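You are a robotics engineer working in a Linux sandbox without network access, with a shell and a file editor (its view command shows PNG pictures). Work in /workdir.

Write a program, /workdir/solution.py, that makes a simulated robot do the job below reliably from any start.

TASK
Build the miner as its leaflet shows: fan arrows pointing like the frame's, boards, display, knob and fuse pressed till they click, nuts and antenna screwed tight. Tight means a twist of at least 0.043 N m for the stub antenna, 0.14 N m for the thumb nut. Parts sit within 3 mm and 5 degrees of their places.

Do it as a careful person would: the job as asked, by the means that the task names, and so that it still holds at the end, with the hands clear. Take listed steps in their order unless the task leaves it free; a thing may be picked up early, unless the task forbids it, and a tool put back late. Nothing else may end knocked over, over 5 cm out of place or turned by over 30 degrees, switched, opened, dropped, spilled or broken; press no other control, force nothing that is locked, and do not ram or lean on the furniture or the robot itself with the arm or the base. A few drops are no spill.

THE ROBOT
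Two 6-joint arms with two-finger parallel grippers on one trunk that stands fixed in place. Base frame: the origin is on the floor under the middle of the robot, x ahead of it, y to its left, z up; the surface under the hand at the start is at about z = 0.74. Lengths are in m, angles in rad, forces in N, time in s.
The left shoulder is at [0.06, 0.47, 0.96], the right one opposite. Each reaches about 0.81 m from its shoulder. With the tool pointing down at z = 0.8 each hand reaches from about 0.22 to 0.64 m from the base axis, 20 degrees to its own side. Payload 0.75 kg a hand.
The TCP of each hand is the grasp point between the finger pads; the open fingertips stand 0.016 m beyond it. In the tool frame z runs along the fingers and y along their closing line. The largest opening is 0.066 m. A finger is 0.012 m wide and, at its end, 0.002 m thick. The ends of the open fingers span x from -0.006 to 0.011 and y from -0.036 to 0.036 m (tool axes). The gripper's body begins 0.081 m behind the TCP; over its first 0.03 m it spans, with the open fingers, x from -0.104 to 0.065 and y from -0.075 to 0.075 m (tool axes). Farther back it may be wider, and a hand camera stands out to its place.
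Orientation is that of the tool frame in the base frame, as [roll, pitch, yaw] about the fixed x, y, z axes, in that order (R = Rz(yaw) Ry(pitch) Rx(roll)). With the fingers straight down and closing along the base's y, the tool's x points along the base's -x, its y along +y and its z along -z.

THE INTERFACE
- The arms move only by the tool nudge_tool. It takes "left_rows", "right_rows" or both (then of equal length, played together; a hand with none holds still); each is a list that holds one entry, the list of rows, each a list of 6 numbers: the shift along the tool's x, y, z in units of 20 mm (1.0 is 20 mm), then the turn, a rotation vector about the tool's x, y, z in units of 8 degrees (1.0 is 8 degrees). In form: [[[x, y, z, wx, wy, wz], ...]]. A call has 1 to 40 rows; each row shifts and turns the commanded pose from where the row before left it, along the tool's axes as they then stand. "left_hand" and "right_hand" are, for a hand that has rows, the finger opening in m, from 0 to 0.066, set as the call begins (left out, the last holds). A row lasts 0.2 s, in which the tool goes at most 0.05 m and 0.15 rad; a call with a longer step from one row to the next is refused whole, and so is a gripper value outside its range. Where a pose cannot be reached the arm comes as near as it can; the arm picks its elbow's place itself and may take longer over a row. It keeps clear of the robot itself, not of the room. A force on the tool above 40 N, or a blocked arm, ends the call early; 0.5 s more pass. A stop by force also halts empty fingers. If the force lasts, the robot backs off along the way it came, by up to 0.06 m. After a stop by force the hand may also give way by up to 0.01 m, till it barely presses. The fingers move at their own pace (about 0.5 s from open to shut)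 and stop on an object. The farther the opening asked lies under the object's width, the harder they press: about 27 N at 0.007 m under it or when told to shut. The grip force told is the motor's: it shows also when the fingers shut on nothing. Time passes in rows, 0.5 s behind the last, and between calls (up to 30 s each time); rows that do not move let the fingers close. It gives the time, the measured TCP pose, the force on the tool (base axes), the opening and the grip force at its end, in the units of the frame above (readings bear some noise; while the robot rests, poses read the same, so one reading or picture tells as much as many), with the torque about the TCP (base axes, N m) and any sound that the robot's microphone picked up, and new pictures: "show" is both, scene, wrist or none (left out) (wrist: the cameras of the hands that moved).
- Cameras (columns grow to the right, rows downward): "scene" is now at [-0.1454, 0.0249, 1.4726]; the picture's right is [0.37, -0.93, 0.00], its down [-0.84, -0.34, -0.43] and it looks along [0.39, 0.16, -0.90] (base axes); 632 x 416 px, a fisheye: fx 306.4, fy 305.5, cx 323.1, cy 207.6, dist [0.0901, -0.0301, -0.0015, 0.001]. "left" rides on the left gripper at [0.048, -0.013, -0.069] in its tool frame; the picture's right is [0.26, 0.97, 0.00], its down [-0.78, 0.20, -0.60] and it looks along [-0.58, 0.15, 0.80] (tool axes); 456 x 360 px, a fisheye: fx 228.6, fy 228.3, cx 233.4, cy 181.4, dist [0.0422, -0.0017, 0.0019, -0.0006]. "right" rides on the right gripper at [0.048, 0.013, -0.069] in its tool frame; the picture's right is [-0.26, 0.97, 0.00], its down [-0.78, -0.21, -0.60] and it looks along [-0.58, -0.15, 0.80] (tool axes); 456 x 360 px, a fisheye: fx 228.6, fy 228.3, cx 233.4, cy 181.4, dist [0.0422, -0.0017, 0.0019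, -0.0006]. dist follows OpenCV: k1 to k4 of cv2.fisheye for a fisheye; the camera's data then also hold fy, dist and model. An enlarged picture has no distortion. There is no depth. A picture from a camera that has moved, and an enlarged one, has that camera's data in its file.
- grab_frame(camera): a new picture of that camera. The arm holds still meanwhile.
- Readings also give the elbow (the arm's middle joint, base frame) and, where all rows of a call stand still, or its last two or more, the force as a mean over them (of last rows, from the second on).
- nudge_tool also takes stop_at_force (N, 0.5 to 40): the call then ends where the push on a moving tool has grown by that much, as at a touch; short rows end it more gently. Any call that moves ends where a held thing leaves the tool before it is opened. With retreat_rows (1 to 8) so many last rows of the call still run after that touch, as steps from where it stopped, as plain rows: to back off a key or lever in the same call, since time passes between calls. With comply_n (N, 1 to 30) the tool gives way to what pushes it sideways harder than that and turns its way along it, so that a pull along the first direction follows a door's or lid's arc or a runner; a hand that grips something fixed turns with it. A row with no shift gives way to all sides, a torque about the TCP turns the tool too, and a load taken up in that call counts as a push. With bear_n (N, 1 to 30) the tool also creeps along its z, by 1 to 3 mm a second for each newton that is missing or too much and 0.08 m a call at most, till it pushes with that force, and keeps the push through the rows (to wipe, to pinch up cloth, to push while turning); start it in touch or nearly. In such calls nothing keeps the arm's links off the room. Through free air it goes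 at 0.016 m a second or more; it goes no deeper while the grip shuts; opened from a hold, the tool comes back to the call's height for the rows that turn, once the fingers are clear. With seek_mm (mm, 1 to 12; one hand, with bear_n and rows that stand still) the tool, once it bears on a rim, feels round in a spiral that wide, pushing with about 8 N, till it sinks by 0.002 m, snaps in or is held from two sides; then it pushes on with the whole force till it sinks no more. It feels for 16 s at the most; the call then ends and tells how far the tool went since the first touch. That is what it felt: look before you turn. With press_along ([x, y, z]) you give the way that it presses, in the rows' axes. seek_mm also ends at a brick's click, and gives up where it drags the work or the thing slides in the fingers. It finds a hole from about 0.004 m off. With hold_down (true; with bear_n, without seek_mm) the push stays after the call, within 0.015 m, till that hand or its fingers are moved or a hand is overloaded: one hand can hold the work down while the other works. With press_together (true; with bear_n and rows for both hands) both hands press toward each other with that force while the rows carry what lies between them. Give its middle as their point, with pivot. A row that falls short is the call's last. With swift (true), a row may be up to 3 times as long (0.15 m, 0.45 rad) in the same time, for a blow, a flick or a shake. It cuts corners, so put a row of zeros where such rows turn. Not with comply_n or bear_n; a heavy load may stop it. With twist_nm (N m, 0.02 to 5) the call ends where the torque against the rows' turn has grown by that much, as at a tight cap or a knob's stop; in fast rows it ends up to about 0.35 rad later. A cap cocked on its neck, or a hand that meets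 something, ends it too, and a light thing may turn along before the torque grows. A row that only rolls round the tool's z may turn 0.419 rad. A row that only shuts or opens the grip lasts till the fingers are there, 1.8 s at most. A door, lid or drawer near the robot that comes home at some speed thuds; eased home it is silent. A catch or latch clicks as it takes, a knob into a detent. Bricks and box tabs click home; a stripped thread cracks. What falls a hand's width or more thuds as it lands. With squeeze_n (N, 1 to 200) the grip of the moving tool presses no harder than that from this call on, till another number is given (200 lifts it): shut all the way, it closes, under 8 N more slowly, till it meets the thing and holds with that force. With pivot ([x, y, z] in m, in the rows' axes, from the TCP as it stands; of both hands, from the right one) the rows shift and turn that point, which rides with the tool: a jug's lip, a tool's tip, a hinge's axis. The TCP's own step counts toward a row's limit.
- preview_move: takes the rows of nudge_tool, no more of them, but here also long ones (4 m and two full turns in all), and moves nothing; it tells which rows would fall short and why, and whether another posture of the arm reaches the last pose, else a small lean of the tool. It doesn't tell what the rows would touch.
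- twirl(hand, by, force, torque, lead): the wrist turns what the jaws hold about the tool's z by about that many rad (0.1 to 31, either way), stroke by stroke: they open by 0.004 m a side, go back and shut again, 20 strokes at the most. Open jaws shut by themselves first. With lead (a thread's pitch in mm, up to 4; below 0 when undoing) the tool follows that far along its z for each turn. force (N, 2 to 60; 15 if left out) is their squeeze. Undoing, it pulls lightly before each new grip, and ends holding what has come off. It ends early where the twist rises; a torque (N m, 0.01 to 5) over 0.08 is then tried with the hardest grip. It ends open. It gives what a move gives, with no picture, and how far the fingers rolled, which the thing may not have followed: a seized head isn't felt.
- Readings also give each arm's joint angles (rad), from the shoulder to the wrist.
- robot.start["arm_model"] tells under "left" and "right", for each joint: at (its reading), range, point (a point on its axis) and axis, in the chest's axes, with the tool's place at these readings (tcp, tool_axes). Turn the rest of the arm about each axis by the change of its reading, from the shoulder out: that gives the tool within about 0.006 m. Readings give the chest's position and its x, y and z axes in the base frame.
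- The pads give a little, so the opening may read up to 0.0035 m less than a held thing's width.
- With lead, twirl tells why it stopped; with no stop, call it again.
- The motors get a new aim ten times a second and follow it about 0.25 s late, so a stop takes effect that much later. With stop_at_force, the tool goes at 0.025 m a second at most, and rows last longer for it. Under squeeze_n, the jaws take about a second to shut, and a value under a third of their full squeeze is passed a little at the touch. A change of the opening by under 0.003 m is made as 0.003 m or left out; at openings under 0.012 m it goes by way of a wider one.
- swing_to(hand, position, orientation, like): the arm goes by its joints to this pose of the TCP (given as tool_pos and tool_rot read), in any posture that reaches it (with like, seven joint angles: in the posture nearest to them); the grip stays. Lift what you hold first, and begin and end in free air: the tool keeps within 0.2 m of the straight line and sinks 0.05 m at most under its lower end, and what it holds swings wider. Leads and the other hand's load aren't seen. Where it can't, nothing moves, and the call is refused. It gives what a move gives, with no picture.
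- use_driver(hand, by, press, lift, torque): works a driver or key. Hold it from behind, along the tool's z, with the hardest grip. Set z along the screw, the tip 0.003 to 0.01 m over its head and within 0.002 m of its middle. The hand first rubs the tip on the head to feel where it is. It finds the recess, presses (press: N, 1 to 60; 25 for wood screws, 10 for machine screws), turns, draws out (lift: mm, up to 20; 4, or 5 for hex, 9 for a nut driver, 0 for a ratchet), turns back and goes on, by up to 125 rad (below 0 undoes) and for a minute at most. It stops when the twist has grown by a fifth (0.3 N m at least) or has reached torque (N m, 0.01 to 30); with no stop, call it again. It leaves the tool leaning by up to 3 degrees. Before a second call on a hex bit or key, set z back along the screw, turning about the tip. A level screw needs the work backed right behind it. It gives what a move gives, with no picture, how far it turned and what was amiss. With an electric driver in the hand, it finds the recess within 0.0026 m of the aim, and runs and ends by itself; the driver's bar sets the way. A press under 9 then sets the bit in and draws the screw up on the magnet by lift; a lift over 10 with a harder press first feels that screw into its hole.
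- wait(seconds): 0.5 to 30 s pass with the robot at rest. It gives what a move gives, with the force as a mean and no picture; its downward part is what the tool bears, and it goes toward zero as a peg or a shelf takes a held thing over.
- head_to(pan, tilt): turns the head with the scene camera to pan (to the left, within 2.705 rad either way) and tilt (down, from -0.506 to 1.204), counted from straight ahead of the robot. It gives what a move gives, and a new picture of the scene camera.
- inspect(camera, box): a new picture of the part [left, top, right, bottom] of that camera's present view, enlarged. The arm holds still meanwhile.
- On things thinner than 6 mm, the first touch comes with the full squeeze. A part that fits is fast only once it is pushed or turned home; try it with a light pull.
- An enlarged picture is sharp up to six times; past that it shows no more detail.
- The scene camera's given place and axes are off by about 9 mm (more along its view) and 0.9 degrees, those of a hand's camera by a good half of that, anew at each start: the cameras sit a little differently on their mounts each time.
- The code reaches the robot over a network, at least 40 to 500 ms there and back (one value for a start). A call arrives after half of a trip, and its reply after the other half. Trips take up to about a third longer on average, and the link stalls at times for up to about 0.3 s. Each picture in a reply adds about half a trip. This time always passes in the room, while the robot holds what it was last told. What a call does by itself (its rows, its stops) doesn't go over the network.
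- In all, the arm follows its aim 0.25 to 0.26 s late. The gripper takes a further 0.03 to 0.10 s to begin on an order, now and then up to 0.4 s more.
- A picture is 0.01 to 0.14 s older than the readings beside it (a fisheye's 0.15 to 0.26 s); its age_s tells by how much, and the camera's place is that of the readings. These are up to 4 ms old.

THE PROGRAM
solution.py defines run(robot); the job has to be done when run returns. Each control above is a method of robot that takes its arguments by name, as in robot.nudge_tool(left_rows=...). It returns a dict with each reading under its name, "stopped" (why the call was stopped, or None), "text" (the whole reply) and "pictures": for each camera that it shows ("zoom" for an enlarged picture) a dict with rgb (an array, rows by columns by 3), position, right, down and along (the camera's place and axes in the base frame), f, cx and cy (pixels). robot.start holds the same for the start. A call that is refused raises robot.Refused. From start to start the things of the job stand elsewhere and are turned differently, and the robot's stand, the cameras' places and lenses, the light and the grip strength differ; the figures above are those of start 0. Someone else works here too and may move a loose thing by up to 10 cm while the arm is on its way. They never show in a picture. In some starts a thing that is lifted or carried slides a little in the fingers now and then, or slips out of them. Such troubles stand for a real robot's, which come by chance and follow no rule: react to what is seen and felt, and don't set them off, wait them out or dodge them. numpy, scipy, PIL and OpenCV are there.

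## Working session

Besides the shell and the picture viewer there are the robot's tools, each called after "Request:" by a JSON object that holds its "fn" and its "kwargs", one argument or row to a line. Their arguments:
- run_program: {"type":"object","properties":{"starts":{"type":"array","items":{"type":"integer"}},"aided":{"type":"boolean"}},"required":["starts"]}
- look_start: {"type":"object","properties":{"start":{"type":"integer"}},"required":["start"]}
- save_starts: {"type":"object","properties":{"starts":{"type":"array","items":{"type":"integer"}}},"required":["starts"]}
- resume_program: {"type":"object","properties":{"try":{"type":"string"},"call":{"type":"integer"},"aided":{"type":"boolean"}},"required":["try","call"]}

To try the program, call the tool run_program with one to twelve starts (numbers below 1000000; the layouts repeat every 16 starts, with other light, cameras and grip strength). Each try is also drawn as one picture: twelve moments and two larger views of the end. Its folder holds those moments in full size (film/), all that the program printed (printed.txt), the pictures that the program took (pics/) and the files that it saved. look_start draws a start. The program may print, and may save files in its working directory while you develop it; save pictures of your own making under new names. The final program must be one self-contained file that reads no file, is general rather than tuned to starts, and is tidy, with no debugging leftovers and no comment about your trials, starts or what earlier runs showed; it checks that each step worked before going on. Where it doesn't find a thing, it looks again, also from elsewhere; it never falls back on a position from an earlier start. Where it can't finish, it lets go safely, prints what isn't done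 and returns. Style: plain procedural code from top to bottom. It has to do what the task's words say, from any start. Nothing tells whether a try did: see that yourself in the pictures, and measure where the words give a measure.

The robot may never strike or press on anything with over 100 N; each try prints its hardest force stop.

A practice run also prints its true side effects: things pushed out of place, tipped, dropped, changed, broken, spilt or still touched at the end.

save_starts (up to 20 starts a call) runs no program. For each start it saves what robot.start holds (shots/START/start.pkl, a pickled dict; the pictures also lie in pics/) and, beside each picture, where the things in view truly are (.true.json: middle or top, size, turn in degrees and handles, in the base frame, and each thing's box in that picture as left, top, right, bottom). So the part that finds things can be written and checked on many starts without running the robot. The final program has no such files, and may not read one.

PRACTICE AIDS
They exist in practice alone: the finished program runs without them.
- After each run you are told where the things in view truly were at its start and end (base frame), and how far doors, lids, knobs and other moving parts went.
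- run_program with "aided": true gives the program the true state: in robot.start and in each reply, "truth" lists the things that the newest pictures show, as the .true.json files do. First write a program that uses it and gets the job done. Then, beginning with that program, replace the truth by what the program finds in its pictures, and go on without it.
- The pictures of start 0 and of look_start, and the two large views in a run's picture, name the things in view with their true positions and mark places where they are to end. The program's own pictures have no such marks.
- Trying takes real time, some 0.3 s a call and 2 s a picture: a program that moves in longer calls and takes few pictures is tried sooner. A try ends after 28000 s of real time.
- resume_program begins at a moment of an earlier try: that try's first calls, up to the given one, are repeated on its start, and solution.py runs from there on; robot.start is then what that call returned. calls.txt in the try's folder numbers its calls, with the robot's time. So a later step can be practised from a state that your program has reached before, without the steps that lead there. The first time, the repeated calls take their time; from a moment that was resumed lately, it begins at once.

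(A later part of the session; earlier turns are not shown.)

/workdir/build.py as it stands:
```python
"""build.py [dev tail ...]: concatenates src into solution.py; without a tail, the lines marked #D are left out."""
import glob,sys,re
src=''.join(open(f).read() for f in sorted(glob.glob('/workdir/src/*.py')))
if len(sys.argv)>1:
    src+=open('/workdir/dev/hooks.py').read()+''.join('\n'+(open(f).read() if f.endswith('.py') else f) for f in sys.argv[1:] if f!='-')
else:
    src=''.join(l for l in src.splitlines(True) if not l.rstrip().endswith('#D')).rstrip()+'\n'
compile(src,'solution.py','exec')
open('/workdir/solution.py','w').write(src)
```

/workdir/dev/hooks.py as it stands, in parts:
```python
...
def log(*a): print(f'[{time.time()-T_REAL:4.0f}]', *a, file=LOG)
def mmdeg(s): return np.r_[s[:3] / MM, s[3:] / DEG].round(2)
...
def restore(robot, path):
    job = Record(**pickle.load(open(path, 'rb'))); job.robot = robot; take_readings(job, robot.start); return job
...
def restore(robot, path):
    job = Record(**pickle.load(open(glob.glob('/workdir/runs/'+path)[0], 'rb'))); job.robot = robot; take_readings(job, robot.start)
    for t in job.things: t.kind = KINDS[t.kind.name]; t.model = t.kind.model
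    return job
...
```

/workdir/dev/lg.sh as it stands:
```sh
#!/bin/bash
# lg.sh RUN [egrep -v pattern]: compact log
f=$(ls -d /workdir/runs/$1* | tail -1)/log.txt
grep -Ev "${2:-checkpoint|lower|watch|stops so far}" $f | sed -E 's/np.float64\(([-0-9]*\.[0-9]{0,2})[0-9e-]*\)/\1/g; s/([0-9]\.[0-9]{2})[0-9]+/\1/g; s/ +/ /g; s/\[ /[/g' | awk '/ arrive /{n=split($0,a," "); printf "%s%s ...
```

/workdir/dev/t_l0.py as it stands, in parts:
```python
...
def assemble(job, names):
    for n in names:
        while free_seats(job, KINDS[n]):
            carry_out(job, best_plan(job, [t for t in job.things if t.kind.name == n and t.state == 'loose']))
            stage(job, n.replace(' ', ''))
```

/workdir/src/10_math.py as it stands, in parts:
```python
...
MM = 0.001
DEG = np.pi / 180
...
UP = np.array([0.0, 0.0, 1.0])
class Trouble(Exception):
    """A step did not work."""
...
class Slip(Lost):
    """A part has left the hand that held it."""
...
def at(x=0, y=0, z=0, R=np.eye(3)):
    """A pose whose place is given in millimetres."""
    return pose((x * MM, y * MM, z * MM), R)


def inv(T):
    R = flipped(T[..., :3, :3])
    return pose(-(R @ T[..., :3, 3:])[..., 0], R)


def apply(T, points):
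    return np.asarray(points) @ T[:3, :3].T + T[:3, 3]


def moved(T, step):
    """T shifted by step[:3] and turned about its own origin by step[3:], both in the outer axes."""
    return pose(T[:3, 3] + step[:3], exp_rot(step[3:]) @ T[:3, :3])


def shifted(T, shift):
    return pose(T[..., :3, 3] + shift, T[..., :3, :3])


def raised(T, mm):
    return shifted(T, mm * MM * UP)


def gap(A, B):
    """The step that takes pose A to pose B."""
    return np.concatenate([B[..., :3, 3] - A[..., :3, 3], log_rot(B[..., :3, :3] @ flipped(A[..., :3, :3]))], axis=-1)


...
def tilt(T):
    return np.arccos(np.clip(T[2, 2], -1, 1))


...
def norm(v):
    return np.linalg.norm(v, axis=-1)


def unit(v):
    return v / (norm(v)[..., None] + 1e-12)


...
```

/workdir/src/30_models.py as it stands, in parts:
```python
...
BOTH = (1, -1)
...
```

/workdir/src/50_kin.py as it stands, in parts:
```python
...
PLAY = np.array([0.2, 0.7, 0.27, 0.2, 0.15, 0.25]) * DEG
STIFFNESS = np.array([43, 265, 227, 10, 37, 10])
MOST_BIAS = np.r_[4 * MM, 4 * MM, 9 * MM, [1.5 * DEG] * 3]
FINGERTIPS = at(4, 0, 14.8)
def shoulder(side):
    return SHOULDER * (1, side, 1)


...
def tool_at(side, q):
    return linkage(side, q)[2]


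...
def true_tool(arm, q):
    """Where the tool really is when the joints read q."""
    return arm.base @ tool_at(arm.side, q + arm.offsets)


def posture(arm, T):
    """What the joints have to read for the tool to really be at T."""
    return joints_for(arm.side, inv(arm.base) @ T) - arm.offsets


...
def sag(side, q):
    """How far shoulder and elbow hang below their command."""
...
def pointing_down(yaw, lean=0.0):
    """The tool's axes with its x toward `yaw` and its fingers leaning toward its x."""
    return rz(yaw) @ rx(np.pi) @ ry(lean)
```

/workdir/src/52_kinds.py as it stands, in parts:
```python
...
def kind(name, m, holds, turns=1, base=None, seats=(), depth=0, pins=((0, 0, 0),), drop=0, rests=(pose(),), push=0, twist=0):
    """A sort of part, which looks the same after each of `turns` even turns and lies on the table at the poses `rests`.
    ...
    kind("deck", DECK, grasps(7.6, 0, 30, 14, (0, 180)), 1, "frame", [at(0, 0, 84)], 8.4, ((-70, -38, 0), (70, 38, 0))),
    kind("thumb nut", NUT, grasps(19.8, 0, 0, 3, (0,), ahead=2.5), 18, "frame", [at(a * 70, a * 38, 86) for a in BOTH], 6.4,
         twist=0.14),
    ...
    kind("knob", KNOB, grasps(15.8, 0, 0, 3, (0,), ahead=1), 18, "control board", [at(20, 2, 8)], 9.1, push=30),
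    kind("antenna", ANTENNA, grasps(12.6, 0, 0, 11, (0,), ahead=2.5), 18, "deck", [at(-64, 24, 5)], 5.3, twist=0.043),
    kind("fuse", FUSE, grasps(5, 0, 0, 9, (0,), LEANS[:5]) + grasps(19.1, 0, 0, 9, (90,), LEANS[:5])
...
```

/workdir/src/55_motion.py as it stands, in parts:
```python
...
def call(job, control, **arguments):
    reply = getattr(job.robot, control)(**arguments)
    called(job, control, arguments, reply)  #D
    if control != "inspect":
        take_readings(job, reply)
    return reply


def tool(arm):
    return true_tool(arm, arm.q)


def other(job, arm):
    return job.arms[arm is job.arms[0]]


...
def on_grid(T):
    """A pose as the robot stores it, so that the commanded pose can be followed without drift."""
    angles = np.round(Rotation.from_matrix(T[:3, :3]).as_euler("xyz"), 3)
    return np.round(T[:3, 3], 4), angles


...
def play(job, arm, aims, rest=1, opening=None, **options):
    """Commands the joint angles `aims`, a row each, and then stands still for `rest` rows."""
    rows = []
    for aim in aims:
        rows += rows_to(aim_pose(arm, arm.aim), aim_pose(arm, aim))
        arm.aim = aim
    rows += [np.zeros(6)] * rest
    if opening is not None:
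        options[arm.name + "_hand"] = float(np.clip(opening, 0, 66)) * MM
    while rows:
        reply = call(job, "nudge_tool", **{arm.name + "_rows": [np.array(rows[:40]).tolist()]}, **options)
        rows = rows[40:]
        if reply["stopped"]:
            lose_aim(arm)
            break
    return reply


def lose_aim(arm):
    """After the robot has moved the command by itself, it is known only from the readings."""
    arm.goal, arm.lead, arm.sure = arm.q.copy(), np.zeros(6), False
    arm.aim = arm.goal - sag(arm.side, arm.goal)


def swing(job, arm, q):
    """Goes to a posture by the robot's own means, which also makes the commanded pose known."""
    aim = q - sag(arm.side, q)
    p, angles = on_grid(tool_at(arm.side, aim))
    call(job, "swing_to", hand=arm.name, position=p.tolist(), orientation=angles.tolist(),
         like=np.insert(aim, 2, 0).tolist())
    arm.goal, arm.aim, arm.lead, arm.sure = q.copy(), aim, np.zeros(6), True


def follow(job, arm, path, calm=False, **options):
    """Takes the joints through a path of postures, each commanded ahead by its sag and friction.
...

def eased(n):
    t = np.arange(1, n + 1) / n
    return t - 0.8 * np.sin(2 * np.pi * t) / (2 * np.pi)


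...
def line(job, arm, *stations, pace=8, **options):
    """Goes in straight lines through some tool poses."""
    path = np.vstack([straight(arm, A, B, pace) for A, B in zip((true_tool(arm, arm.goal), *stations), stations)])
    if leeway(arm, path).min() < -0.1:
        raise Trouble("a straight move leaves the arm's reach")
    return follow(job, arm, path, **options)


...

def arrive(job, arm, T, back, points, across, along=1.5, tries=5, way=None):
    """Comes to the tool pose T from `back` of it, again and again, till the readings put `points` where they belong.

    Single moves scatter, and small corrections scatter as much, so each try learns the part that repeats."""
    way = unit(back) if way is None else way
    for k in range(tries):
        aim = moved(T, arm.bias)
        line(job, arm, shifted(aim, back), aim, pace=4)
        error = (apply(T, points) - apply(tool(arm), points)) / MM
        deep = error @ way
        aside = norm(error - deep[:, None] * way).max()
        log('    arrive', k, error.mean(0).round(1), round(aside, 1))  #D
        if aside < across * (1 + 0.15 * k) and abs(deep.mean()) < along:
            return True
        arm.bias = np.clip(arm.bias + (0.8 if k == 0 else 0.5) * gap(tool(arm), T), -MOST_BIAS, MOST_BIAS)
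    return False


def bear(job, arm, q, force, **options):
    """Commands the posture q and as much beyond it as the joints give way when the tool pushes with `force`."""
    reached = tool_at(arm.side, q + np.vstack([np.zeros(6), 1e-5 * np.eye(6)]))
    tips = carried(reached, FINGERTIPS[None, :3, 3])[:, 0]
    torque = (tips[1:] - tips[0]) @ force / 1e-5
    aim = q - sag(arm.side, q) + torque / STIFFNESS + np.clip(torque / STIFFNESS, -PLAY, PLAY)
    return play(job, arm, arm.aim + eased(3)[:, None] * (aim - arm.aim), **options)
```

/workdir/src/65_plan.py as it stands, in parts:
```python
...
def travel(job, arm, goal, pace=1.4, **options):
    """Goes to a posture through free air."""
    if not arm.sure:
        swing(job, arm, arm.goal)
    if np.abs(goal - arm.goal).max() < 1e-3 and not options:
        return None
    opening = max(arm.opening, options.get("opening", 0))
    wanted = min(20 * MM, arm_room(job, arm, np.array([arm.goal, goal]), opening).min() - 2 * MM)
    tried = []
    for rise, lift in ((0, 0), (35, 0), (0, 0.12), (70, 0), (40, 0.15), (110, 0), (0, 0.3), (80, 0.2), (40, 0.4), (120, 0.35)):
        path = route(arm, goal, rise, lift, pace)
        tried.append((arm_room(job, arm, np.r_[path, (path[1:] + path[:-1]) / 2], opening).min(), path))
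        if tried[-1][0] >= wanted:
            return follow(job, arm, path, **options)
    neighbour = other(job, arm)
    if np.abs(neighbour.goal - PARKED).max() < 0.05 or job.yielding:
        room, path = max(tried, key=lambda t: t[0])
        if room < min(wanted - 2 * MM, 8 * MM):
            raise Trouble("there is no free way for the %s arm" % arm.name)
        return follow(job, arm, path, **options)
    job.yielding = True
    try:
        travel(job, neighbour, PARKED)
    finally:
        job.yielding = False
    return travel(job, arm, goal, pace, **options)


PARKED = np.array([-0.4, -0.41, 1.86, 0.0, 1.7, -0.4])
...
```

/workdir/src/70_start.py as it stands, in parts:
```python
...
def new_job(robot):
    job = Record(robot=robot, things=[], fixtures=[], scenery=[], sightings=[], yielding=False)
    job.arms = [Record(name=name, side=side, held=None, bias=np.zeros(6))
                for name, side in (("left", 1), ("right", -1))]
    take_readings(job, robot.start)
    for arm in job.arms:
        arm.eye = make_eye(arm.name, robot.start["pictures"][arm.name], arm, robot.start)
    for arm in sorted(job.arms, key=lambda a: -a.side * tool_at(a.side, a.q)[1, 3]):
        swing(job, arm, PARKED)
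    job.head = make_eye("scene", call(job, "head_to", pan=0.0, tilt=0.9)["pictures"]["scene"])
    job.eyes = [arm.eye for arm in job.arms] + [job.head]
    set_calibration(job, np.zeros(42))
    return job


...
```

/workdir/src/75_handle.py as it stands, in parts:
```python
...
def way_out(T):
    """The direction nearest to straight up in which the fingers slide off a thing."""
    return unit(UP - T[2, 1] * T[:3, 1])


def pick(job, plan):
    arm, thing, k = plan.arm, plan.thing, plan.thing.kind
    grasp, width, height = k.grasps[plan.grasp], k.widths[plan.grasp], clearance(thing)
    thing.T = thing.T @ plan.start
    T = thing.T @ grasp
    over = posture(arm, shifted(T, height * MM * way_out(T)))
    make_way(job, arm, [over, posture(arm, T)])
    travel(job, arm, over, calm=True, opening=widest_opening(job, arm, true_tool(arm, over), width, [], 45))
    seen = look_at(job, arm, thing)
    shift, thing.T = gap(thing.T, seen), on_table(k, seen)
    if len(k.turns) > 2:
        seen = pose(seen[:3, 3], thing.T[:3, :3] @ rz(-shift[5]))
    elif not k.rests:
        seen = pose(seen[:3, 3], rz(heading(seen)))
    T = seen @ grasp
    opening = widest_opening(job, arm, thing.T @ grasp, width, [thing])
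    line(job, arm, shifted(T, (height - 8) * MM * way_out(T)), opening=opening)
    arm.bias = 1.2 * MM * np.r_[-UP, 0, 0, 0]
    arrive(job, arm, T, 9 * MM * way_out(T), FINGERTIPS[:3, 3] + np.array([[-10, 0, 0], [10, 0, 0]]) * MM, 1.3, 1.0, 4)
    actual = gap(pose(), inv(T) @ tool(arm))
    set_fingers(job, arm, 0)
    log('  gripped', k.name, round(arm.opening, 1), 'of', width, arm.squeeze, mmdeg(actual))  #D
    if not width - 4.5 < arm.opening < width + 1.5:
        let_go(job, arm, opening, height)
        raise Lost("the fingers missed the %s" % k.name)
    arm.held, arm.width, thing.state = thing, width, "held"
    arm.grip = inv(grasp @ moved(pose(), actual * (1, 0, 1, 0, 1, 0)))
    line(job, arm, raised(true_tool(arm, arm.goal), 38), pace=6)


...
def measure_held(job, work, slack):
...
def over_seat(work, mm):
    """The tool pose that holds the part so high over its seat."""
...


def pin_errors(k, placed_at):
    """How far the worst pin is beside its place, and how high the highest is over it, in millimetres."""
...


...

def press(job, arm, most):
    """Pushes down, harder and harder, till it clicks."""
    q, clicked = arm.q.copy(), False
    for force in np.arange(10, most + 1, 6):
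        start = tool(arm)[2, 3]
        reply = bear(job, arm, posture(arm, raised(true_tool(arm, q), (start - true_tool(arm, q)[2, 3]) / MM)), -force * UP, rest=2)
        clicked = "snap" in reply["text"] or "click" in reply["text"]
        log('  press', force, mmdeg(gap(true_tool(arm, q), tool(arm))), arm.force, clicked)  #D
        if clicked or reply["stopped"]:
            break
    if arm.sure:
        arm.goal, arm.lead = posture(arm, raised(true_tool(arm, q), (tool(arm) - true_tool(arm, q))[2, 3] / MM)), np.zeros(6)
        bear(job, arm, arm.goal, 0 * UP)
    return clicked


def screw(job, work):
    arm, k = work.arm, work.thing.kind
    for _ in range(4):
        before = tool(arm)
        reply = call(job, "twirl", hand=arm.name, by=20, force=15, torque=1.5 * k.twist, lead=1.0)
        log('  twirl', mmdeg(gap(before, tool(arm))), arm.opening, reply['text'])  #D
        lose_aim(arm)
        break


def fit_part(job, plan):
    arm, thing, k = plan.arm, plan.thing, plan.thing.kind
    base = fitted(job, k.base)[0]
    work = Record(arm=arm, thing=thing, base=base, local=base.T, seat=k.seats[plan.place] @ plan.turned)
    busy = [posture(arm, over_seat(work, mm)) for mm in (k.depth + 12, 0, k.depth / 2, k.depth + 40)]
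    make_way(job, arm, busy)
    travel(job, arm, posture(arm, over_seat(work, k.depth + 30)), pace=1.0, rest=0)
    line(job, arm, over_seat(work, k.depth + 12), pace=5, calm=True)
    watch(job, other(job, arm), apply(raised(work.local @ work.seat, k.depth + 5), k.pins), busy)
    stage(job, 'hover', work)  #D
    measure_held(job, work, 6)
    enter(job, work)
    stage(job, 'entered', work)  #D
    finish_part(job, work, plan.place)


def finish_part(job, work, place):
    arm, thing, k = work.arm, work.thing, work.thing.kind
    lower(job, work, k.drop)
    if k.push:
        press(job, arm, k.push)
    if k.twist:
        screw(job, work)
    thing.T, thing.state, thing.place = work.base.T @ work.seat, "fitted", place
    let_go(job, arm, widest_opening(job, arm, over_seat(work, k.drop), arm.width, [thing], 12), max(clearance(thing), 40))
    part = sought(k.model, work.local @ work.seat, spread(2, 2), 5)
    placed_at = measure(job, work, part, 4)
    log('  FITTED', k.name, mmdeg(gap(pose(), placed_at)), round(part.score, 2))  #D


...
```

View /workdir/dev/m.jpg

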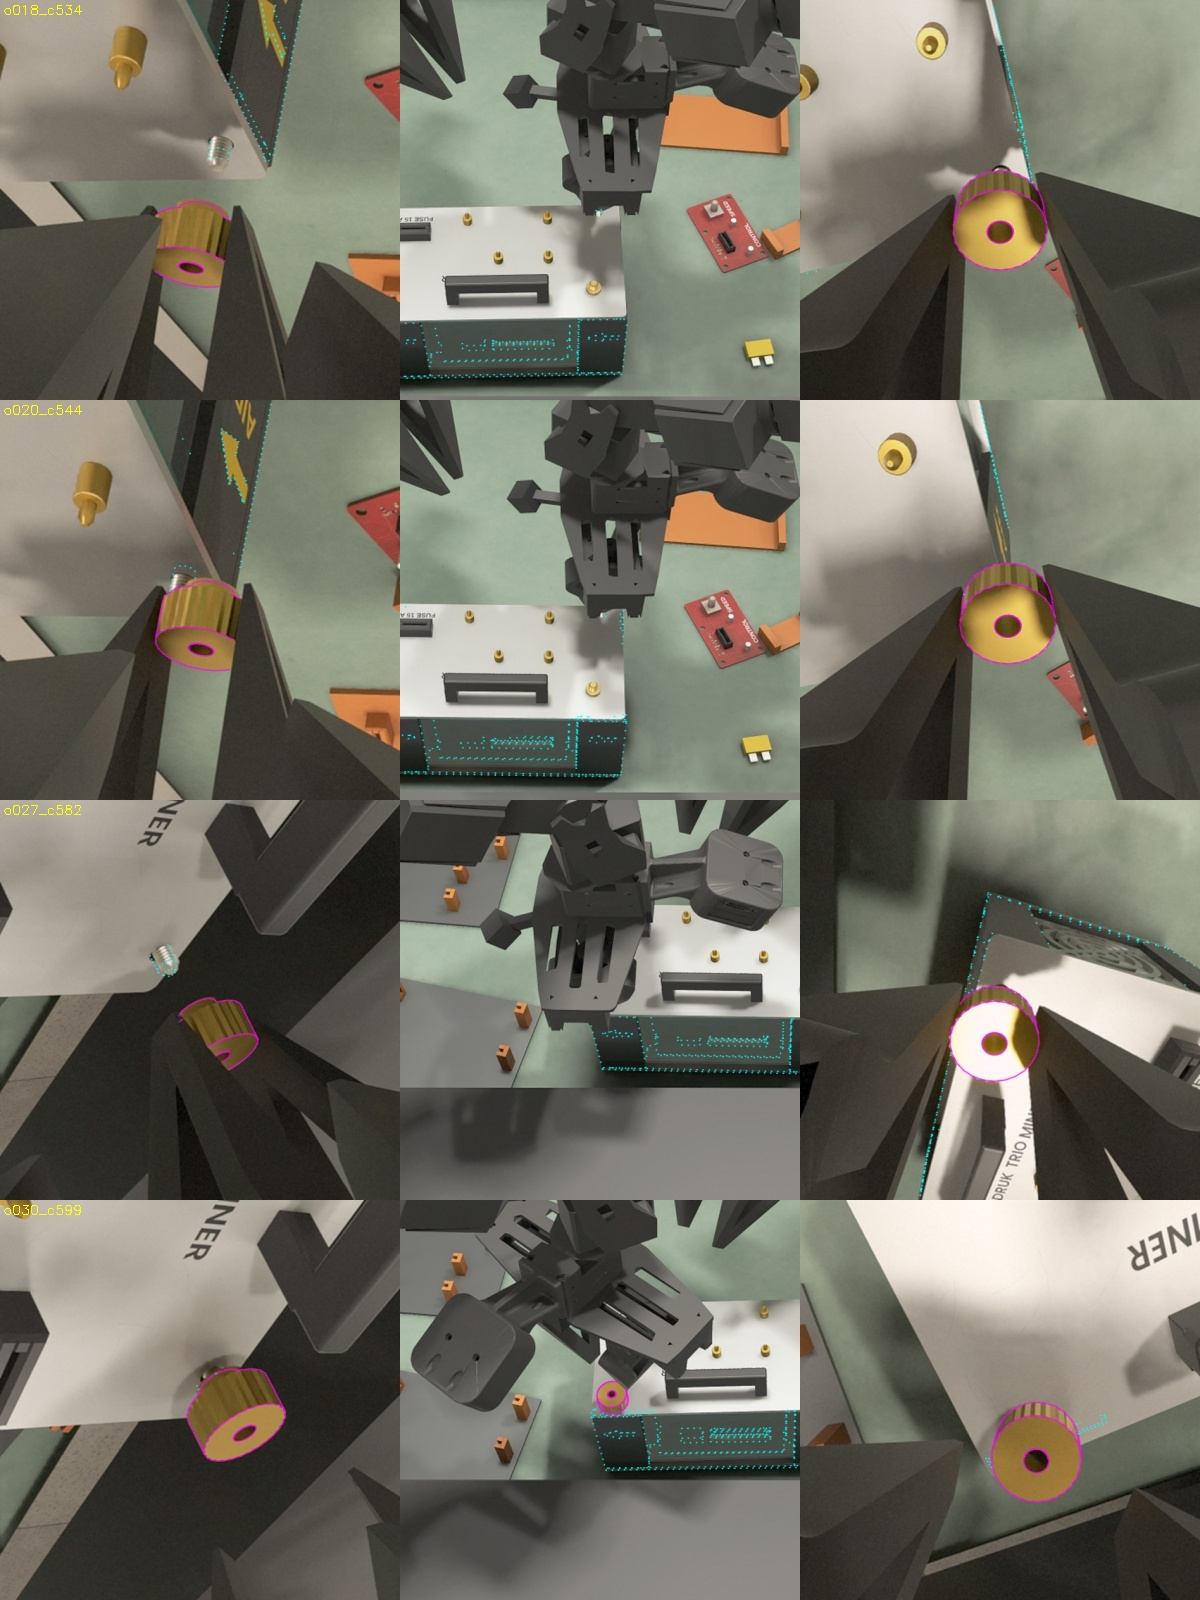

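```bash
cd /workdir && grep -E "arrive" runs/038_start0/log.txt | sed -E 's/ +/ /g; s/\[ /[/g; s/^\[[0-9]+\] arrive//' | tr '\n' ';' | cut -c1-1800; echo; ls runs/038_start0/film | head -20; python3 - <<'EOF'
import json
print(open('/workdir/runs/038_start0/printed.txt').read()[:500])
EOF
ls runs/038_start0 | grep -v -E '^(o|s|cp_)[0-9]'
```

```text
 0 [0.3 1.1 0.6] 1.2; 0 [1. 1.6 -0.4] 2.0; 1 [-0.2 1. 0.5] 1.1; 2 [1.4 -0.2 0.4] 1.7; 3 [-0.2 -0.8 0.3] 0.9; 4 [1. -1.1 1.5] 1.7; 5 [-0.7 0.1 -0.9] 0.8; 0 [1. 0. 0.4] 1.0; 0 [0.6 -0.2 0.2] 1.0; 1 [0.8 0.4 0.7] 0.9; 2 [-0.4 0.2 0.1] 0.6; 0 [-0.7 -0.7 1.9] 1.0; 1 [2.8 0.8 3.9] 3.0; 2 [-0.2 1.3 0.8] 1.3; 0 [-0.2 -2.2 2.2] 2.2; 1 [-0.1 0.9 1.9] 1.0; 2 [-1.3 -0.3 0.9] 1.5; 3 [1.6 0.5 2.4] 1.8; 4 [-0.9 -0.4 -0.7] 1.0; 5 [0.8 1.7 2.6] 1.9; 0 [-0.5 -0.1 1.5] 0.6; 1 [0.7 0.1 1.5] 0.8; 2 [1.4 -1.2 1.5] 1.8; 3 [0.4 -0.3 -0.1] 0.6; 0 [1.2 -3.1 1. ] 3.3; 1 [-2.5 0.7 0.8] 2.6; 2 [0.5 -0.7 1. ] 0.9; 3 [0.8 0.8 0.7] 1.1; 4 [1.6 -1.7 -0.4] 2.3; 5 [-2.2 0.8 -0.1] 2.3; 0 [0.8 0.5 0.8] 0.9; 0 [1.7 1.7 -0.1] 2.4; 1 [2.6 -1.3 1.5] 2.9; 2 [-0.1 0.7 -0.2] 0.7; 0 [2.5 1.6 1.5] 3.0; 1 [-0.2 -2.5 0.9] 2.5; 2 [0.4 1.3 0.5] 1.3; 3 [-1.1 1.4 0. ] 1.8; 4 [-1.3 -0.7 0.1] 1.5; 5 [0.8 0.6 -1.5] 1.0;

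00_906s.png
01_961s.png
02_1012s.png
03_1067s.png
04_1124s.png
05_1185s.png
06_1249s.png
07_1316s.png
08_1388s.png
09_1466s.png
10_1554s.png
11_1559s.png
<run_path>.Lost: the frame is not where it was

calls.txt
film
film.png
log.txt
pics
printed.txt
solution.py
```

```bash
cd /workdir && cat > /tmp/t.py <<'EOF'
def swing2(job, arm, q):
    arm.lead = np.clip(arm.lead + 3 * (q - arm.goal), -PLAY, PLAY); arm.goal = q
    aim = q - sag(arm.side, q) + arm.lead
    p, angles = on_grid(tool_at(arm.side, aim))
    call(job, "swing_to", hand=arm.name, position=p.tolist(), orientation=angles.tolist(), like=np.insert(aim, 2, 0).tolist())
    arm.aim = aim
@guarded
def run(robot):
    job = restore(robot, '038*/cp_0517*')
    arm = job.arms[1]
    travel(job, job.arms[0], PARKED)
    T = at(330, -30, 900, pointing_down(-90*DEG))
    travel(job, arm, posture(arm, T))
    back = 9*MM*UP + 4*MM*unit(np.cross(UP, T[:3, 3] - shoulder(arm.side)))
    rng = np.random.default_rng(0)
    def test(name, f):
        E=[]; Q=[]; t0=job.reply['clock']; r0=time.time()
        for k in range(10):
            A = shifted(T, rng.normal(0, 0.7, 3)*MM)
            f(A); E.append(mmdeg(gap(A @ FINGERTIPS, tool(arm) @ FINGERTIPS))); Q.append((arm.q-arm.goal)/DEG)
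        log(name, 'mean', np.mean(E,0), 'std', np.std(E,0), 'q', np.mean(Q,0), np.std(Q,0), round((job.reply['clock']-t0)/10,1), round((time.time()-r0)/10,1))
    test('line', lambda A: line(job, arm, shifted(A, back), A, pace=4))
    test('abrupt', lambda A: follow(job, arm, posture(arm, np.array([shifted(A, back)]*3+[A]))))
    test('long', lambda A: line(job, arm, shifted(A, 2.5*back), A, pace=6))
    test('swing', lambda A: (swing2(job, arm, posture(arm, shifted(A, back))), swing2(job, arm, posture(arm, A))))
    test('swing down', lambda A: (line(job, arm, shifted(A, back), pace=6), swing2(job, arm, posture(arm, A))))
    test('swing vert', lambda A: (swing2(job, arm, posture(arm, raised(A, 6))), swing2(job, arm, posture(arm, A))))
EOF
python3 build.py dev/t_l0.py /tmp/t.py
```

```text
(no output)
```

Request:
{"fn": "resume_program", "kwargs": {
  "try": "038_start0",
  "call": 517
}}

```text
start 0: the program ran to its end; ended at 1428 s after 93 calls; force stops 0; side effects: none; picture: runs/039_start0/film.png
truly, at the start (base frame, m): miner frame middle [0.415, 0.1, 0.786], turned -90.0 degrees; case fan middle [0.554, 0.406, 0.77], turned -65.0 degrees; case fan middle [0.279, 0.442, 0.77], turned -6.0 degrees; fan guard middle [0.402, 0.287, 0.78], turned -96.0 degrees; fan guard middle [0.43, 0.285, 0.78], turned -96.0 degrees; copper bus bar middle [0.508, -0.003, 0.744], turned 111.0 degrees; copper bus bar middle [0.516, 0.052, 0.744], turned -116.0 degrees; side panel middle [0.457, 0.282, 0.784], turned -96.0 degrees; side panel middle [0.485, 0.279, 0.784], turned -96.0 degrees; top deck middle [0.47, -0.131, 0.766], turned -95.0 degrees; hash board middle [0.213, 0.251, 0.78], turned -103.0 degrees; hash board middle [0.248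, 0.243, 0.78], turned -103.0 degrees; hash board middle [0.283, 0.235, 0.78], turned -103.0 degrees; thumb nut middle [0.458, -0.375, 0.746], turned -81.0 degrees; thumb nut middle [0.565, -0.134, 0.746], turned 134.0 degrees; control board middle [0.36, -0.132, 0.748], turned 22.0 degrees
truly, at the end (base frame, m): miner frame middle [0.281, 0.041, 0.786], turned 91.0 degrees; case fan middle [0.279, 0.107, 0.784], turned 91.0 degrees; case fan middle [0.282, -0.025, 0.784], turned 91.0 degrees; fan guard middle [0.279, 0.122, 0.789], turned -179.0 degrees; fan guard middle [0.282, -0.039, 0.789], turned 1.0 degrees; copper bus bar middle [0.282, 0.012, 0.819], turned 92.0 degrees; copper bus bar middle [0.28, 0.071, 0.819], turned 91.0 degrees; side panel middle [0.241, 0.041, 0.785], turned 91.0 degrees; top deck middle [0.281, 0.042, 0.838], turned 91.0 degrees; hash board middle [0.306, 0.042, 0.786], turned 91.0 degrees; hash board middle [0.284, 0.041, 0.786], turned 91.0 degrees; hash board middle [0.262, 0.041, 0.786], turned 91.0 degrees; thumb nut middle [0.565, -0.134, 0.746], turned 134.0 degrees; control board middle [0.36, -0.132, 0.748], turned 22.0 degrees; fuse middle [0.254, -0.146, 0.743], turned 98.0 degrees; stub antenna middle [0.612, -0.207, 0.768], turned -111.0 degrees
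```

```bash
cd /workdir && dev/lg.sh 039 xxx 300
```

```text
[84] line mean [-0.42 2.49 -1.06 0.27 0.16 -0.07] std [0.39 0.62 0.9 0.2 0.08 0.13] q [0.07 0.35 -0.41 0.28 -0.09 0.06] [0.05 0.16 0.3 0.07 0.27 0.17] 2.2 0.5
[88] abrupt mean [-0.31 2.12 -1.14 0.2 0.2 -0.17] std [1.01 0.8 1.15 0.11 0.08 0.15] q [0.04 0.37 -0.43 0.28 -0. 0.14] [0.1 0.18 0.4 0.07 0.26 0.11] 1.8 0.4
[95] long mean [0.66 2.25 -1.08 0.37 0.16 -0.06] std [0.49 0.49 0.27 0.07 0.06 0.12] q [-0.07 0.36 -0.43 0.34 -0.16 -0.09] [0.05 0.15 0.24 0.03 0.15 0.14] 3.0 0.7
[100] swing mean [-0.11 1.49 1.25 0.32 0. -0.05] std [0.51 0.31 0.97 0.08 0.08 0.12] q [0.03 -0.02 -0.21 0.18 -0.04 0.03] [0.06 0.15 0.25 0.05 0.21 0.08] 2.1 0.5
[105] swing down mean [-0.28 1.46 1.47 0.32 -0.02 -0.05] std [0.33 0.22 0.97 0.11 0.1 0.09] q [0.05 -0.07 -0.17 0.15 -0.05 0.06] [0.06 0.13 0.14 0.08 0.17 0.11] 2.4 0.6
[110] swing vert mean [0.5 0.91 1.12 0.27 -0.03 0.03] std [0.42 0.46 0.86 0.09 0.09 0.06] q [-0.04 -0.04 -0.16 0.12 -0.05 -0.1 ] [0.06 0.09 0.09 0.07 0.1 0.05] 2.1 0.5
```

```bash
cd /workdir && cat > /tmp/t.py <<'EOF'
def swing2(job, arm, q):
    arm.lead = np.clip(arm.lead + 3 * (q - arm.goal), -PLAY, PLAY); arm.goal = q
    aim = q - sag(arm.side, q) + arm.lead
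    p, angles = on_grid(tool_at(arm.side, aim))
    call(job, "swing_to", hand=arm.name, position=p.tolist(), orientation=angles.tolist(), like=np.insert(aim, 2, 0).tolist())
    arm.aim = aim
@guarded
def run(robot):
    job = restore(robot, '038*/cp_0517*')
    for side, T in ((1, at(330, -30, 900, pointing_down(-90*DEG))), (1, at(250, 60, 890, pointing_down(20*DEG))), (0, at(240, 110, 890, pointing_down(100*DEG))), (0, at(330, 40, 890, pointing_down(-20*DEG, 10*DEG)))):
        arm = job.arms[side]
        travel(job, other(job, arm), PARKED)
        travel(job, arm, posture(arm, raised(T, 10)))
        around = unit(np.cross(UP, T[:3, 3] - shoulder(arm.side)))
        err = lambda A: mmdeg(gap(A @ FINGERTIPS, tool(arm) @ FINGERTIPS))
        for name, back in (('diag', 9*MM*UP + 4*MM*around), ('long', 20*MM*UP + 8*MM*around)):
            bias = np.zeros(6); E=[]; P=[]
            for k in range(8):
                A = moved(T, bias)
                line(job, arm, shifted(A, back), pace=6); swing2(job, arm, posture(arm, A))
                E.append(err(T)); step = gap(tool(arm), T)
                swing2(job, arm, posture(arm, raised(A, -5))); P.append(err(raised(T, -5)))
                bias += step * max(1/(k+1), 0.25)
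            E, P = np.array(E), np.array(P)
            log(arm.name, name, 'arr', norm(E[:,:2]).round(1), 'z', E[:,2].round(1), 'yaw', E[1:,5].std().round(2), 'poke shift', (P-E)[:, [0,1,2,5]].mean(0), (P-E)[:, [0,1,2,5]].std(0))
EOF
python3 build.py dev/t_l0.py /tmp/t.py
```

```text
(no output)
```

Request:
{"fn": "resume_program", "kwargs": {
  "try": "038_start0",
  "call": 517
}}

```text
start 0: the program ran to its end; ended at 1568 s after 200 calls; force stops 0; side effects: none; picture: runs/040_start0/film.png
truly, at the start (base frame, m): miner frame middle [0.415, 0.1, 0.786], turned -90.0 degrees; case fan middle [0.554, 0.406, 0.77], turned -65.0 degrees; case fan middle [0.279, 0.442, 0.77], turned -6.0 degrees; fan guard middle [0.402, 0.287, 0.78], turned -96.0 degrees; fan guard middle [0.43, 0.285, 0.78], turned -96.0 degrees; copper bus bar middle [0.508, -0.003, 0.744], turned 111.0 degrees; copper bus bar middle [0.516, 0.052, 0.744], turned -116.0 degrees; side panel middle [0.457, 0.282, 0.784], turned -96.0 degrees; side panel middle [0.485, 0.279, 0.784], turned -96.0 degrees; top deck middle [0.47, -0.131, 0.766], turned -95.0 degrees; hash board middle [0.213, 0.251, 0.78], turned -103.0 degrees; hash board middle [0.248, 0.243, 0.78], turned -103.0 degrees; hash board middle [0.283, 0.235, 0.78], turned -103.0 degrees; thumb nut middle [0.458, -0.375, 0.746], turned -81.0 degrees; thumb nut middle [0.565, -0.134, 0.746], turned 134.0 degrees; control board middle [0.36, -0.132, 0.748], turned 22.0 degrees
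truly, at the end (base frame, m): miner frame middle [0.281, 0.041, 0.786], turned 91.0 degrees; case fan middle [0.282, -0.025, 0.784], turned 91.0 degrees; fan guard middle [0.279, 0.122, 0.789], turned -179.0 degrees; fan guard middle [0.282, -0.039, 0.789], turned 1.0 degrees; side panel middle [0.241, 0.041, 0.785], turned 91.0 degrees; side panel middle [0.32, 0.042, 0.785], turned 91.0 degrees; top deck middle [0.281, 0.042, 0.838], turned 91.0 degrees; hash board middle [0.306, 0.042, 0.786], turned 91.0 degrees; hash board middle [0.262, 0.041, 0.786], turned 91.0 degrees; thumb nut middle [0.458, -0.375, 0.746], turned -81.0 degrees; thumb nut middle [0.565, -0.134, 0.746], turned 134.0 degrees; control board middle [0.36, -0.132, 0.748], turned 22.0 degrees; display module middle [0.61, -0.321, 0.744], turned 60.0 degrees; speed knob middle [0.524, 0.153, 0.747], turned 121.0 degrees; fuse middle [0.254, -0.146, 0.743], turned 98.0 degrees; stub antenna middle [0.612, -0.207, 0.768], turned -111.0 degrees
```

```bash
cd /workdir && dev/lg.sh 040 xxx 300
```

```text
[10] right diag arr [1.4 1. 0.9 0.5 0.1 0.4 0.5 0.5] z [0.5 -1.9 2.6 2.3 0.9 -0.2 0.9 0.5] yaw 0.09 poke shift [0.23 -0.35 -0.25 -0.02] [0.33 0.31 0.96 0.06]
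[17] right long arr [0.7 0.5 1.6 0.8 0.2 0.3 0.4 0.8] z [0.6 1.5 0.8 -0.2 0.3 -0.9 0.5 0.4] yaw 0.1 poke shift [0.13 -0.15 -0.23 0.03] [0.14 0.23 0.79 0.04]
[25] right diag arr [1.7 1.9 1.4 0.2 0.8 0.8 0.5 0.6] z [2.4 -4.6 -4.8 1.1 2.8 4.9 -2.9 -0.8] yaw 0.22 poke shift [0.54 0.18 0.95 0.04] [0.39 0.76 2.53 0.08]
[32] right long arr [0.9 2.2 1. 1.3 0.4 1.3 0.3 0.6] z [-1.4 6.5 0.3 1.4 1.5 -2.9 -2.3 2.9] yaw 0.18 poke shift [0.27 -0.14 -0.76 0.08] [0.42 1.05 2.87 0.13]
[41] left diag arr [1.5 0.6 0.5 0.7 0.8 0.3 0.6 0.5] z [0.2 0.3 0.7 0.4 0.2 -0.1 -0.2 -0.4] yaw 0.14 poke shift [-0.21 0.05 -0.31 0. ] [0.31 0.42 0.44 0.05]
[48] left long arr [0.7 0.9 0.5 0.4 0.6 1. 0.6 0.6] z [1. -0.2 0.2 -0.2 -0.2 -0.1 -0.5 0.1] yaw 0.17 poke shift [-0.27 -0.11 -0.63 0.05] [0.31 0.49 0.24 0.04]
[55] left diag arr [1.2 0.5 0.2 0.2 0.4 0.9 0.1 0.7] z [1.4 0. 0.4 -0.3 -0.6 0.2 -0.1 0. ] yaw 0.02 poke shift [-0.42 -0.28 -0.1 -0.06] [0.32 0.18 0.22 0.05]
[62] left long arr [1. 1. 0.5 0.5 0.4 0.2 0.3 0.5] z [1.4 -0. 0.2 0.1 -0.1 0.1 0.6 0.6] yaw 0.13 poke shift [0.01 -0.16 -0.16 -0.01] [0.41 0.39 0.33 0.15]
```

```bash
cd /workdir && cat > /tmp/t.py <<'EOF'
def swing2(job, arm, q):
    arm.lead = np.clip(arm.lead + 3 * (q - arm.goal), -PLAY, PLAY); arm.goal = q
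    aim = q - sag(arm.side, q) + arm.lead
    p, angles = on_grid(tool_at(arm.side, aim))
    call(job, "swing_to", hand=arm.name, position=p.tolist(), orientation=angles.tolist(), like=np.insert(aim, 2, 0).tolist())
    arm.aim = aim
@guarded
def run(robot):
    job = restore(robot, '038*/cp_0517*')
    for side, T in ((1, at(330, -30, 900, pointing_down(-90*DEG))), (1, at(250, 60, 890, pointing_down(20*DEG))), (0, at(330, 40, 890, pointing_down(-20*DEG, 10*DEG)))):
        arm = job.arms[side]
        travel(job, other(job, arm), PARKED)
        travel(job, arm, posture(arm, raised(T, 10)))
        err = lambda A: mmdeg(gap(A @ FINGERTIPS, tool(arm) @ FINGERTIPS))
        d0 = posture(arm, T) - posture(arm, raised(T, 9))
        log('q', posture(arm, T), 'd', d0/DEG)
        for name, least in (('a', [.45,.8,.6,.5,.5,.5]), ('b', [.7,1.6,.9,.8,.8,.8])):
            bias = np.zeros(6); E=[]; P=[]; Q=[]
            sg = np.where(d0 < -0.1*DEG, -1, 1); sg[1] = 1
            d = sg * np.maximum(np.abs(d0) * (np.sign(d0) == sg), np.array(least)*DEG)
            for k in range(8):
                A = moved(T, bias); q = posture(arm, A)
                swing2(job, arm, q - d); B = err(T); swing2(job, arm, q)
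                E.append(err(T)); step = gap(tool(arm), T); Q.append((arm.q-q)/DEG)
                swing2(job, arm, posture(arm, raised(A, -5))); P.append(err(raised(T, -5)))
                bias += step * max(1/(k+1), 0.25)
            E, P = np.array(E), np.array(P)
            log(arm.name, name, B[:3], 'arr', norm(E[:,:2]).round(1), 'z', E[:,2].round(1), 'q', np.std(Q,0), 'poke shift', (P-E)[:, [0,1,2]].mean(0), (P-E)[:, [0,1,2]].std(0))
EOF
python3 build.py dev/t_l0.py /tmp/t.py
```

```text
(no output)
```

Request:
{"fn": "resume_program", "kwargs": {
  "try": "038_start0",
  "call": 517
}}

```text
start 0: the program ran to its end; ended at 1470 s after 152 calls; force stops 0; side effects: none; picture: runs/041_start0/film.png
truly, at the start (base frame, m): miner frame middle [0.415, 0.1, 0.786], turned -90.0 degrees; case fan middle [0.554, 0.406, 0.77], turned -65.0 degrees; case fan middle [0.279, 0.442, 0.77], turned -6.0 degrees; fan guard middle [0.402, 0.287, 0.78], turned -96.0 degrees; fan guard middle [0.43, 0.285, 0.78], turned -96.0 degrees; copper bus bar middle [0.508, -0.003, 0.744], turned 111.0 degrees; copper bus bar middle [0.516, 0.052, 0.744], turned -116.0 degrees; side panel middle [0.457, 0.282, 0.784], turned -96.0 degrees; side panel middle [0.485, 0.279, 0.784], turned -96.0 degrees; top deck middle [0.47, -0.131, 0.766], turned -95.0 degrees; hash board middle [0.213, 0.251, 0.78], turned -103.0 degrees; hash board middle [0.248, 0.243, 0.78], turned -103.0 degrees; hash board middle [0.283, 0.235, 0.78], turned -103.0 degrees; thumb nut middle [0.458, -0.375, 0.746], turned -81.0 degrees; thumb nut middle [0.565, -0.134, 0.746], turned 134.0 degrees; control board middle [0.36, -0.132, 0.748], turned 22.0 degrees
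truly, at the end (base frame, m): miner frame middle [0.281, 0.041, 0.786], turned 91.0 degrees; case fan middle [0.282, -0.025, 0.784], turned 91.0 degrees; fan guard middle [0.279, 0.122, 0.789], turned -179.0 degrees; fan guard middle [0.282, -0.039, 0.789], turned 1.0 degrees; side panel middle [0.241, 0.041, 0.785], turned 91.0 degrees; side panel middle [0.32, 0.042, 0.785], turned 91.0 degrees; top deck middle [0.281, 0.042, 0.838], turned 91.0 degrees; hash board middle [0.306, 0.042, 0.786], turned 91.0 degrees; hash board middle [0.262, 0.041, 0.786], turned 91.0 degrees; thumb nut middle [0.458, -0.375, 0.746], turned -81.0 degrees; thumb nut middle [0.565, -0.134, 0.746], turned 134.0 degrees; control board middle [0.36, -0.132, 0.748], turned 22.0 degrees; display module middle [0.61, -0.321, 0.744], turned 60.0 degrees; speed knob middle [0.524, 0.153, 0.747], turned 121.0 degrees; fuse middle [0.254, -0.146, 0.743], turned 98.0 degrees; stub antenna middle [0.612, -0.207, 0.768], turned -111.0 degrees
```

```bash
cd /workdir && dev/lg.sh 041 xxx 300
```

```text
[4] q [1.03 0.62 1.19 0. 1.32 -0.6 ] d [-0. 0.45 0.97 -0. -1.42 0. ]
[10] right a [3.36 -4.72 8.02] arr [1.3 0.7 0.4 0.1 0.1 0.2 0.4 0.2] z [1.8 -0.1 -0. 0. -0.6 -0.2 -0.2 0. ] q [0.06 0.12 0.22 0.1 0.23 0.18] poke shift [-0.52 0.12 -0.4 ] [0.2 0.5 0.38]
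[15] right b [7.71 -6.44 15.52] arr [1.2 0.3 0.5 0. 0.5 0.5 0.6 0.2] z [1.5 -0.4 -0. 0.3 0. 0.2 0.4 -0.1] q [0.07 0.08 0.13 0.13 0.11 0.1 ] poke shift [-0.49 -0.02 -0.33] [0.27 0.44 0.36]
[17] q [1.24 0.84 0.82 0.01 1.46 -2.31] d [-0. 0.23 1.29 -0. -1.52 0. ]
[23] right a [5.09 -3.54 8.61] arr [1. 0.3 0.5 0.2 0.3 0.1 0.2 0.4] z [1.9 0.5 -0. -0.6 0.4 0.2 0.2 -0.3] q [0.05 0.14 0.22 0.11 0.19 0.17] poke shift [-0.61 0.05 -0.61] [0.23 0.26 0.76]
[29] right b [10.36 -4.12 17.28] arr [1.6 0.3 0.9 0.2 0.1 0.3 0.3 0.5] z [2.5 -0.4 -0.1 0.2 -0.2 -0.4 -0.2 -0. ] q [0.05 0.1 0.17 0.08 0.16 0.14] poke shift [-0.21 0.09 -0.33] [0.08 0.24 0.46]
[34] q [1.03 0.5 1.44 -0.08 1.1 -2.41] d [-0.01 0.61 0.79 -0.1 -1.39 0.2 ]
[40] left a [4.2 5.26 7.95] arr [1. 0.6 0.1 0.2 0.3 0.5 0.5 0.4] z [0.9 0.6 0.2 0.1 -0. 0.2 -0.2 0.2] q [0.05 0.07 0.1 0.11 0.14 0.18] poke shift [-0.41 -0.19 -0.16] [0.17 0.25 0.36]
[45] left b [8.2 5.94 15.68] arr [1.1 0.3 0.2 0.3 0.5 0.4 0.2 0.6] z [1.7 -0.3 -0.4 -0.1 0. -0.4 0.3 0.1] q [0.04 0.11 0.17 0.12 0.18 0.17] poke shift [-0.21 -0.36 -0.21] [0.25 0.19 0.25]
```

```bash
cd /workdir
python3 - <<'EOF'
p='src/55_motion.py'; s=open(p).read()
old=s[s.index('def swing('):s.index('def eased(')]
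new='''def lead_to(arm, q):
    """The command for the next posture, which lies ahead of it by the joints' sag and friction."""
    arm.lead = np.clip(arm.lead + 3 * (q - arm.goal), -PLAY, PLAY)
    arm.goal = q
    return q - sag(arm.side, q) + arm.lead


def check_grip(arm, reply):
    if arm.held and (arm.opening < arm.width - 6 or "left the" in (reply["stopped"] or "")):
        raise Slip("the %s has slipped from the %s hand" % (arm.held.kind.name, arm.name))


def glide(job, arm, q):
    """Goes straight to a posture by the joints, which is exact and also makes the commanded pose known."""
    aim = lead_to(arm, q)
    p, angles = on_grid(tool_at(arm.side, aim))
    try:
        reply = call(job, "swing_to", hand=arm.name, position=p.tolist(), orientation=angles.tolist(),
                     like=np.insert(aim, 2, 0).tolist())
        arm.aim, arm.sure = aim, True
        if reply["stopped"]:
            lose_aim(arm)
    except job.robot.Refused as e:
        log('  REFUSED', e)  #D
        reply = play(job, arm, [aim])
    check_grip(arm, reply)


def follow(job, arm, path, calm=False, **options):
    """Takes the joints through a path of postures.

    With `calm` the command falls back at the end, so that the arm does not creep on while pictures are taken."""
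    aims = [lead_to(arm, q) for q in path]
    if calm:
        aims += [aims[-1]] * 3 + [aims[-1] - 0.8 * arm.lead]
        arm.lead = 0.2 * arm.lead
    check_grip(arm, play(job, arm, aims, **options))


'''
s=s.replace(old,new)
old=s[s.index('def arrive('):s.index('def bear(')]
new='''def nudge(job, arm, shift):
    glide(job, arm, posture(arm, shifted(true_tool(arm, arm.goal), shift * MM)))


def lack(arm, T, points):
    """How far some points of the tool are beside, and how far over, where they would be at the pose T, in millimetres."""
    error = (apply(tool(arm), points) - apply(T, points)) / MM
    return norm(error[:, :2]).max(), error[:, 2].mean()


def arrive(job, arm, T, points, within):
    """Comes down to the tool pose T, again and again, till the readings put `points` where they belong.

    Each stroke turns every joint through its friction in the same way, so what it lacks repeats and can be learnt."""
    down = posture(arm, T) - posture(arm, raised(T, 9))
    way = np.where((down < -0.1 * DEG) & (np.arange(6) != 1), -1, 1)
    stroke = way * np.maximum(way * down, LEAST_STROKE)
    for k in range(10):
        q = posture(arm, moved(T, arm.bias))
        glide(job, arm, q - stroke)
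        glide(job, arm, q)
        aside, over = lack(arm, T, points)
        log('    arrive', k, round(over, 1), round(aside, 1))  #D
        if aside < within * (1 + 0.1 * k) and abs(over) < 1.2:
            return
        arm.bias = np.clip(arm.bias + max(1 / (k + 1), 0.3) * gap(tool(arm), T), -MOST_BIAS, MOST_BIAS)


'''
s=s.replace(old,new).replace('    return follow(job, arm, path, **options)\n','    follow(job, arm, path, **options)\n')
open(p,'w').write(s)
p='src/50_kin.py'; s=open(p).read()
s=s.replace('STIFFNESS =','LEAST_STROKE = np.array([0.45, 0.8, 0.6, 0.5, 0.5, 0.5]) * DEG\nSTIFFNESS =')
open(p,'w').write(s)
p='src/65_plan.py'; s=open(p).read(); s=s.replace('swing(job, arm, arm.goal)','glide(job, arm, arm.goal)'); open(p,'w').write(s)
p='src/70_start.py'; s=open(p).read(); s=s.replace('        swing(job, arm, PARKED)','        lose_aim(arm)\n        glide(job, arm, PARKED)'); open(p,'w').write(s)
p='src/52_kinds.py'; s=open(p).read()
s=s.replace('ahead=2.5), 18, "frame", [at(a * 70, a * 38, 86) for a in BOTH]','ahead=3.5), 18, "deck", [at(a * 70, a * 38, 2) for a in BOTH]').replace('ahead=2.5), 18, "deck", [at(-64','ahead=3.5), 18, "deck", [at(-64')
open(p,'w').write(s)
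p='src/75_handle.py'; s=open(p).read()
old=s[s.index('    line(job, arm, shifted(T, (height - 8)'):s.index('    actual = gap(')]
new='''    descend(job, arm, T, height - 15, opening)
'''
s=s.replace(old,new)
s=s.replace('''def pick(job, plan):''','''def descend(job, arm, T, height, opening):
    """Brings the open fingers down round a thing to the tool pose T, after lining them up `height` over it."""
    way, tips = way_out(T), FINGERTIPS[:3, 3] + np.array([[-10, 0, 0], [10, 0, 0]]) * MM
    line(job, arm, shifted(T, (height + 10) * MM * way), opening=opening)
    arm.bias = np.zeros(6)
    arrive(job, arm, shifted(T, height * MM * way), tips, 1.2)
    for k in range(3):
        glide(job, arm, posture(arm, moved(T, arm.bias)))
        aside, over = lack(arm, T, tips)
        log('    descend', k, round(over, 1), round(aside, 1))  #D
        if k == 2 or (aside < 1.6 and -1.2 < over < 0.9):
            return
        arm.bias = np.clip(arm.bias + 0.8 * gap(tool(arm), T), -MOST_BIAS, MOST_BIAS)
        nudge(job, arm, height * way)


def pick(job, plan):''')
old=s[s.index('    arm.bias = 1.2 * MM * np.r_[-UP, 0, 0, 0]\n    for attempt'):s.index('def press(')]
new='''    arm.bias, dip = np.zeros(6), 4.5 if k.depth > 20 else 3
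    for attempt in range(9):
        T = over_seat(work, k.depth + 2.5)
        arrive(job, arm, T, apply(arm.grip, k.pins), 0.5)
        nudge(job, arm, ((T - tool(arm))[2, 3] / MM - 2.5 - dip) * UP)
        log('  poke', attempt, pin_errors(k, inv(work.local @ work.seat) @ tool(arm) @ arm.grip), arm.force)  #D
        aside, height = pin_errors(k, measure_held(job, work, 3))
        log('  poked', aside, height - k.depth)  #D
        if (height < k.depth - 2.5 and aside < 1.8) or (height < k.depth - 0.9 and aside < 0.9):
            return
        nudge(job, arm, 8 * UP)
    raise Trouble("the %s does not go in" % k.name)


def lower(job, work, height):
    """Slides the held part down in its guides. Gives how much it lacks of being `height` over its seat."""
    arm = work.arm
    while True:
        left = (tool(arm) - over_seat(work, height))[2, 3] / MM
        step = min(left, 22)
        if left < 0.6:
            return left
        glide(job, arm, posture(arm, moved(over_seat(work, height + left - step - 0.5), arm.bias)))
        rest = (tool(arm) - over_seat(work, height))[2, 3] / MM
        log('  lower', round(left, 1), '->', round(rest, 1), mmdeg(gap(over_seat(work, height), tool(arm))), arm.force)  #D
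        if step == left or rest > left - step + 5:
            return rest


'''
s=s.replace(old,new)
old=s[s.index('def screw('):s.index('def fit_part(')]
new='''def screw(job, work):
    arm, k = work.arm, work.thing.kind
    travel(job, other(job, arm), PARKED)
    for _ in range(12):
        reply = call(job, "twirl", hand=arm.name, by=4.5, force=15, torque=1.5 * k.twist, lead=0.8)
        log('  twirl', mmdeg(gap(over_seat(work, 0), tool(arm)))[:3], tilt(tool(arm)) / DEG, arm.q / DEG, arm.opening, arm.force, reply['clock'])  #D
        lose_aim(arm)
        if reply["stopped"]:
            break


'''
s=s.replace(old,new)
s=s.replace('''    lower(job, work, k.drop)
    if k.push''','''    if not k.twist:
        lower(job, work, k.drop)
    if k.push''')
open(p,'w').write(s)
EOF
cat > /tmp/t.py <<'EOF'
@guarded
def run(robot):
    job = restore(robot, '038*/cp_0517*')
    assemble(job, ['thumb nut'])
EOF
python3 build.py dev/t_l0.py /tmp/t.py; sed -i 's/ arrive \//( arrive | descend )\//' dev/lg.sh
```

```text
(no output)
```

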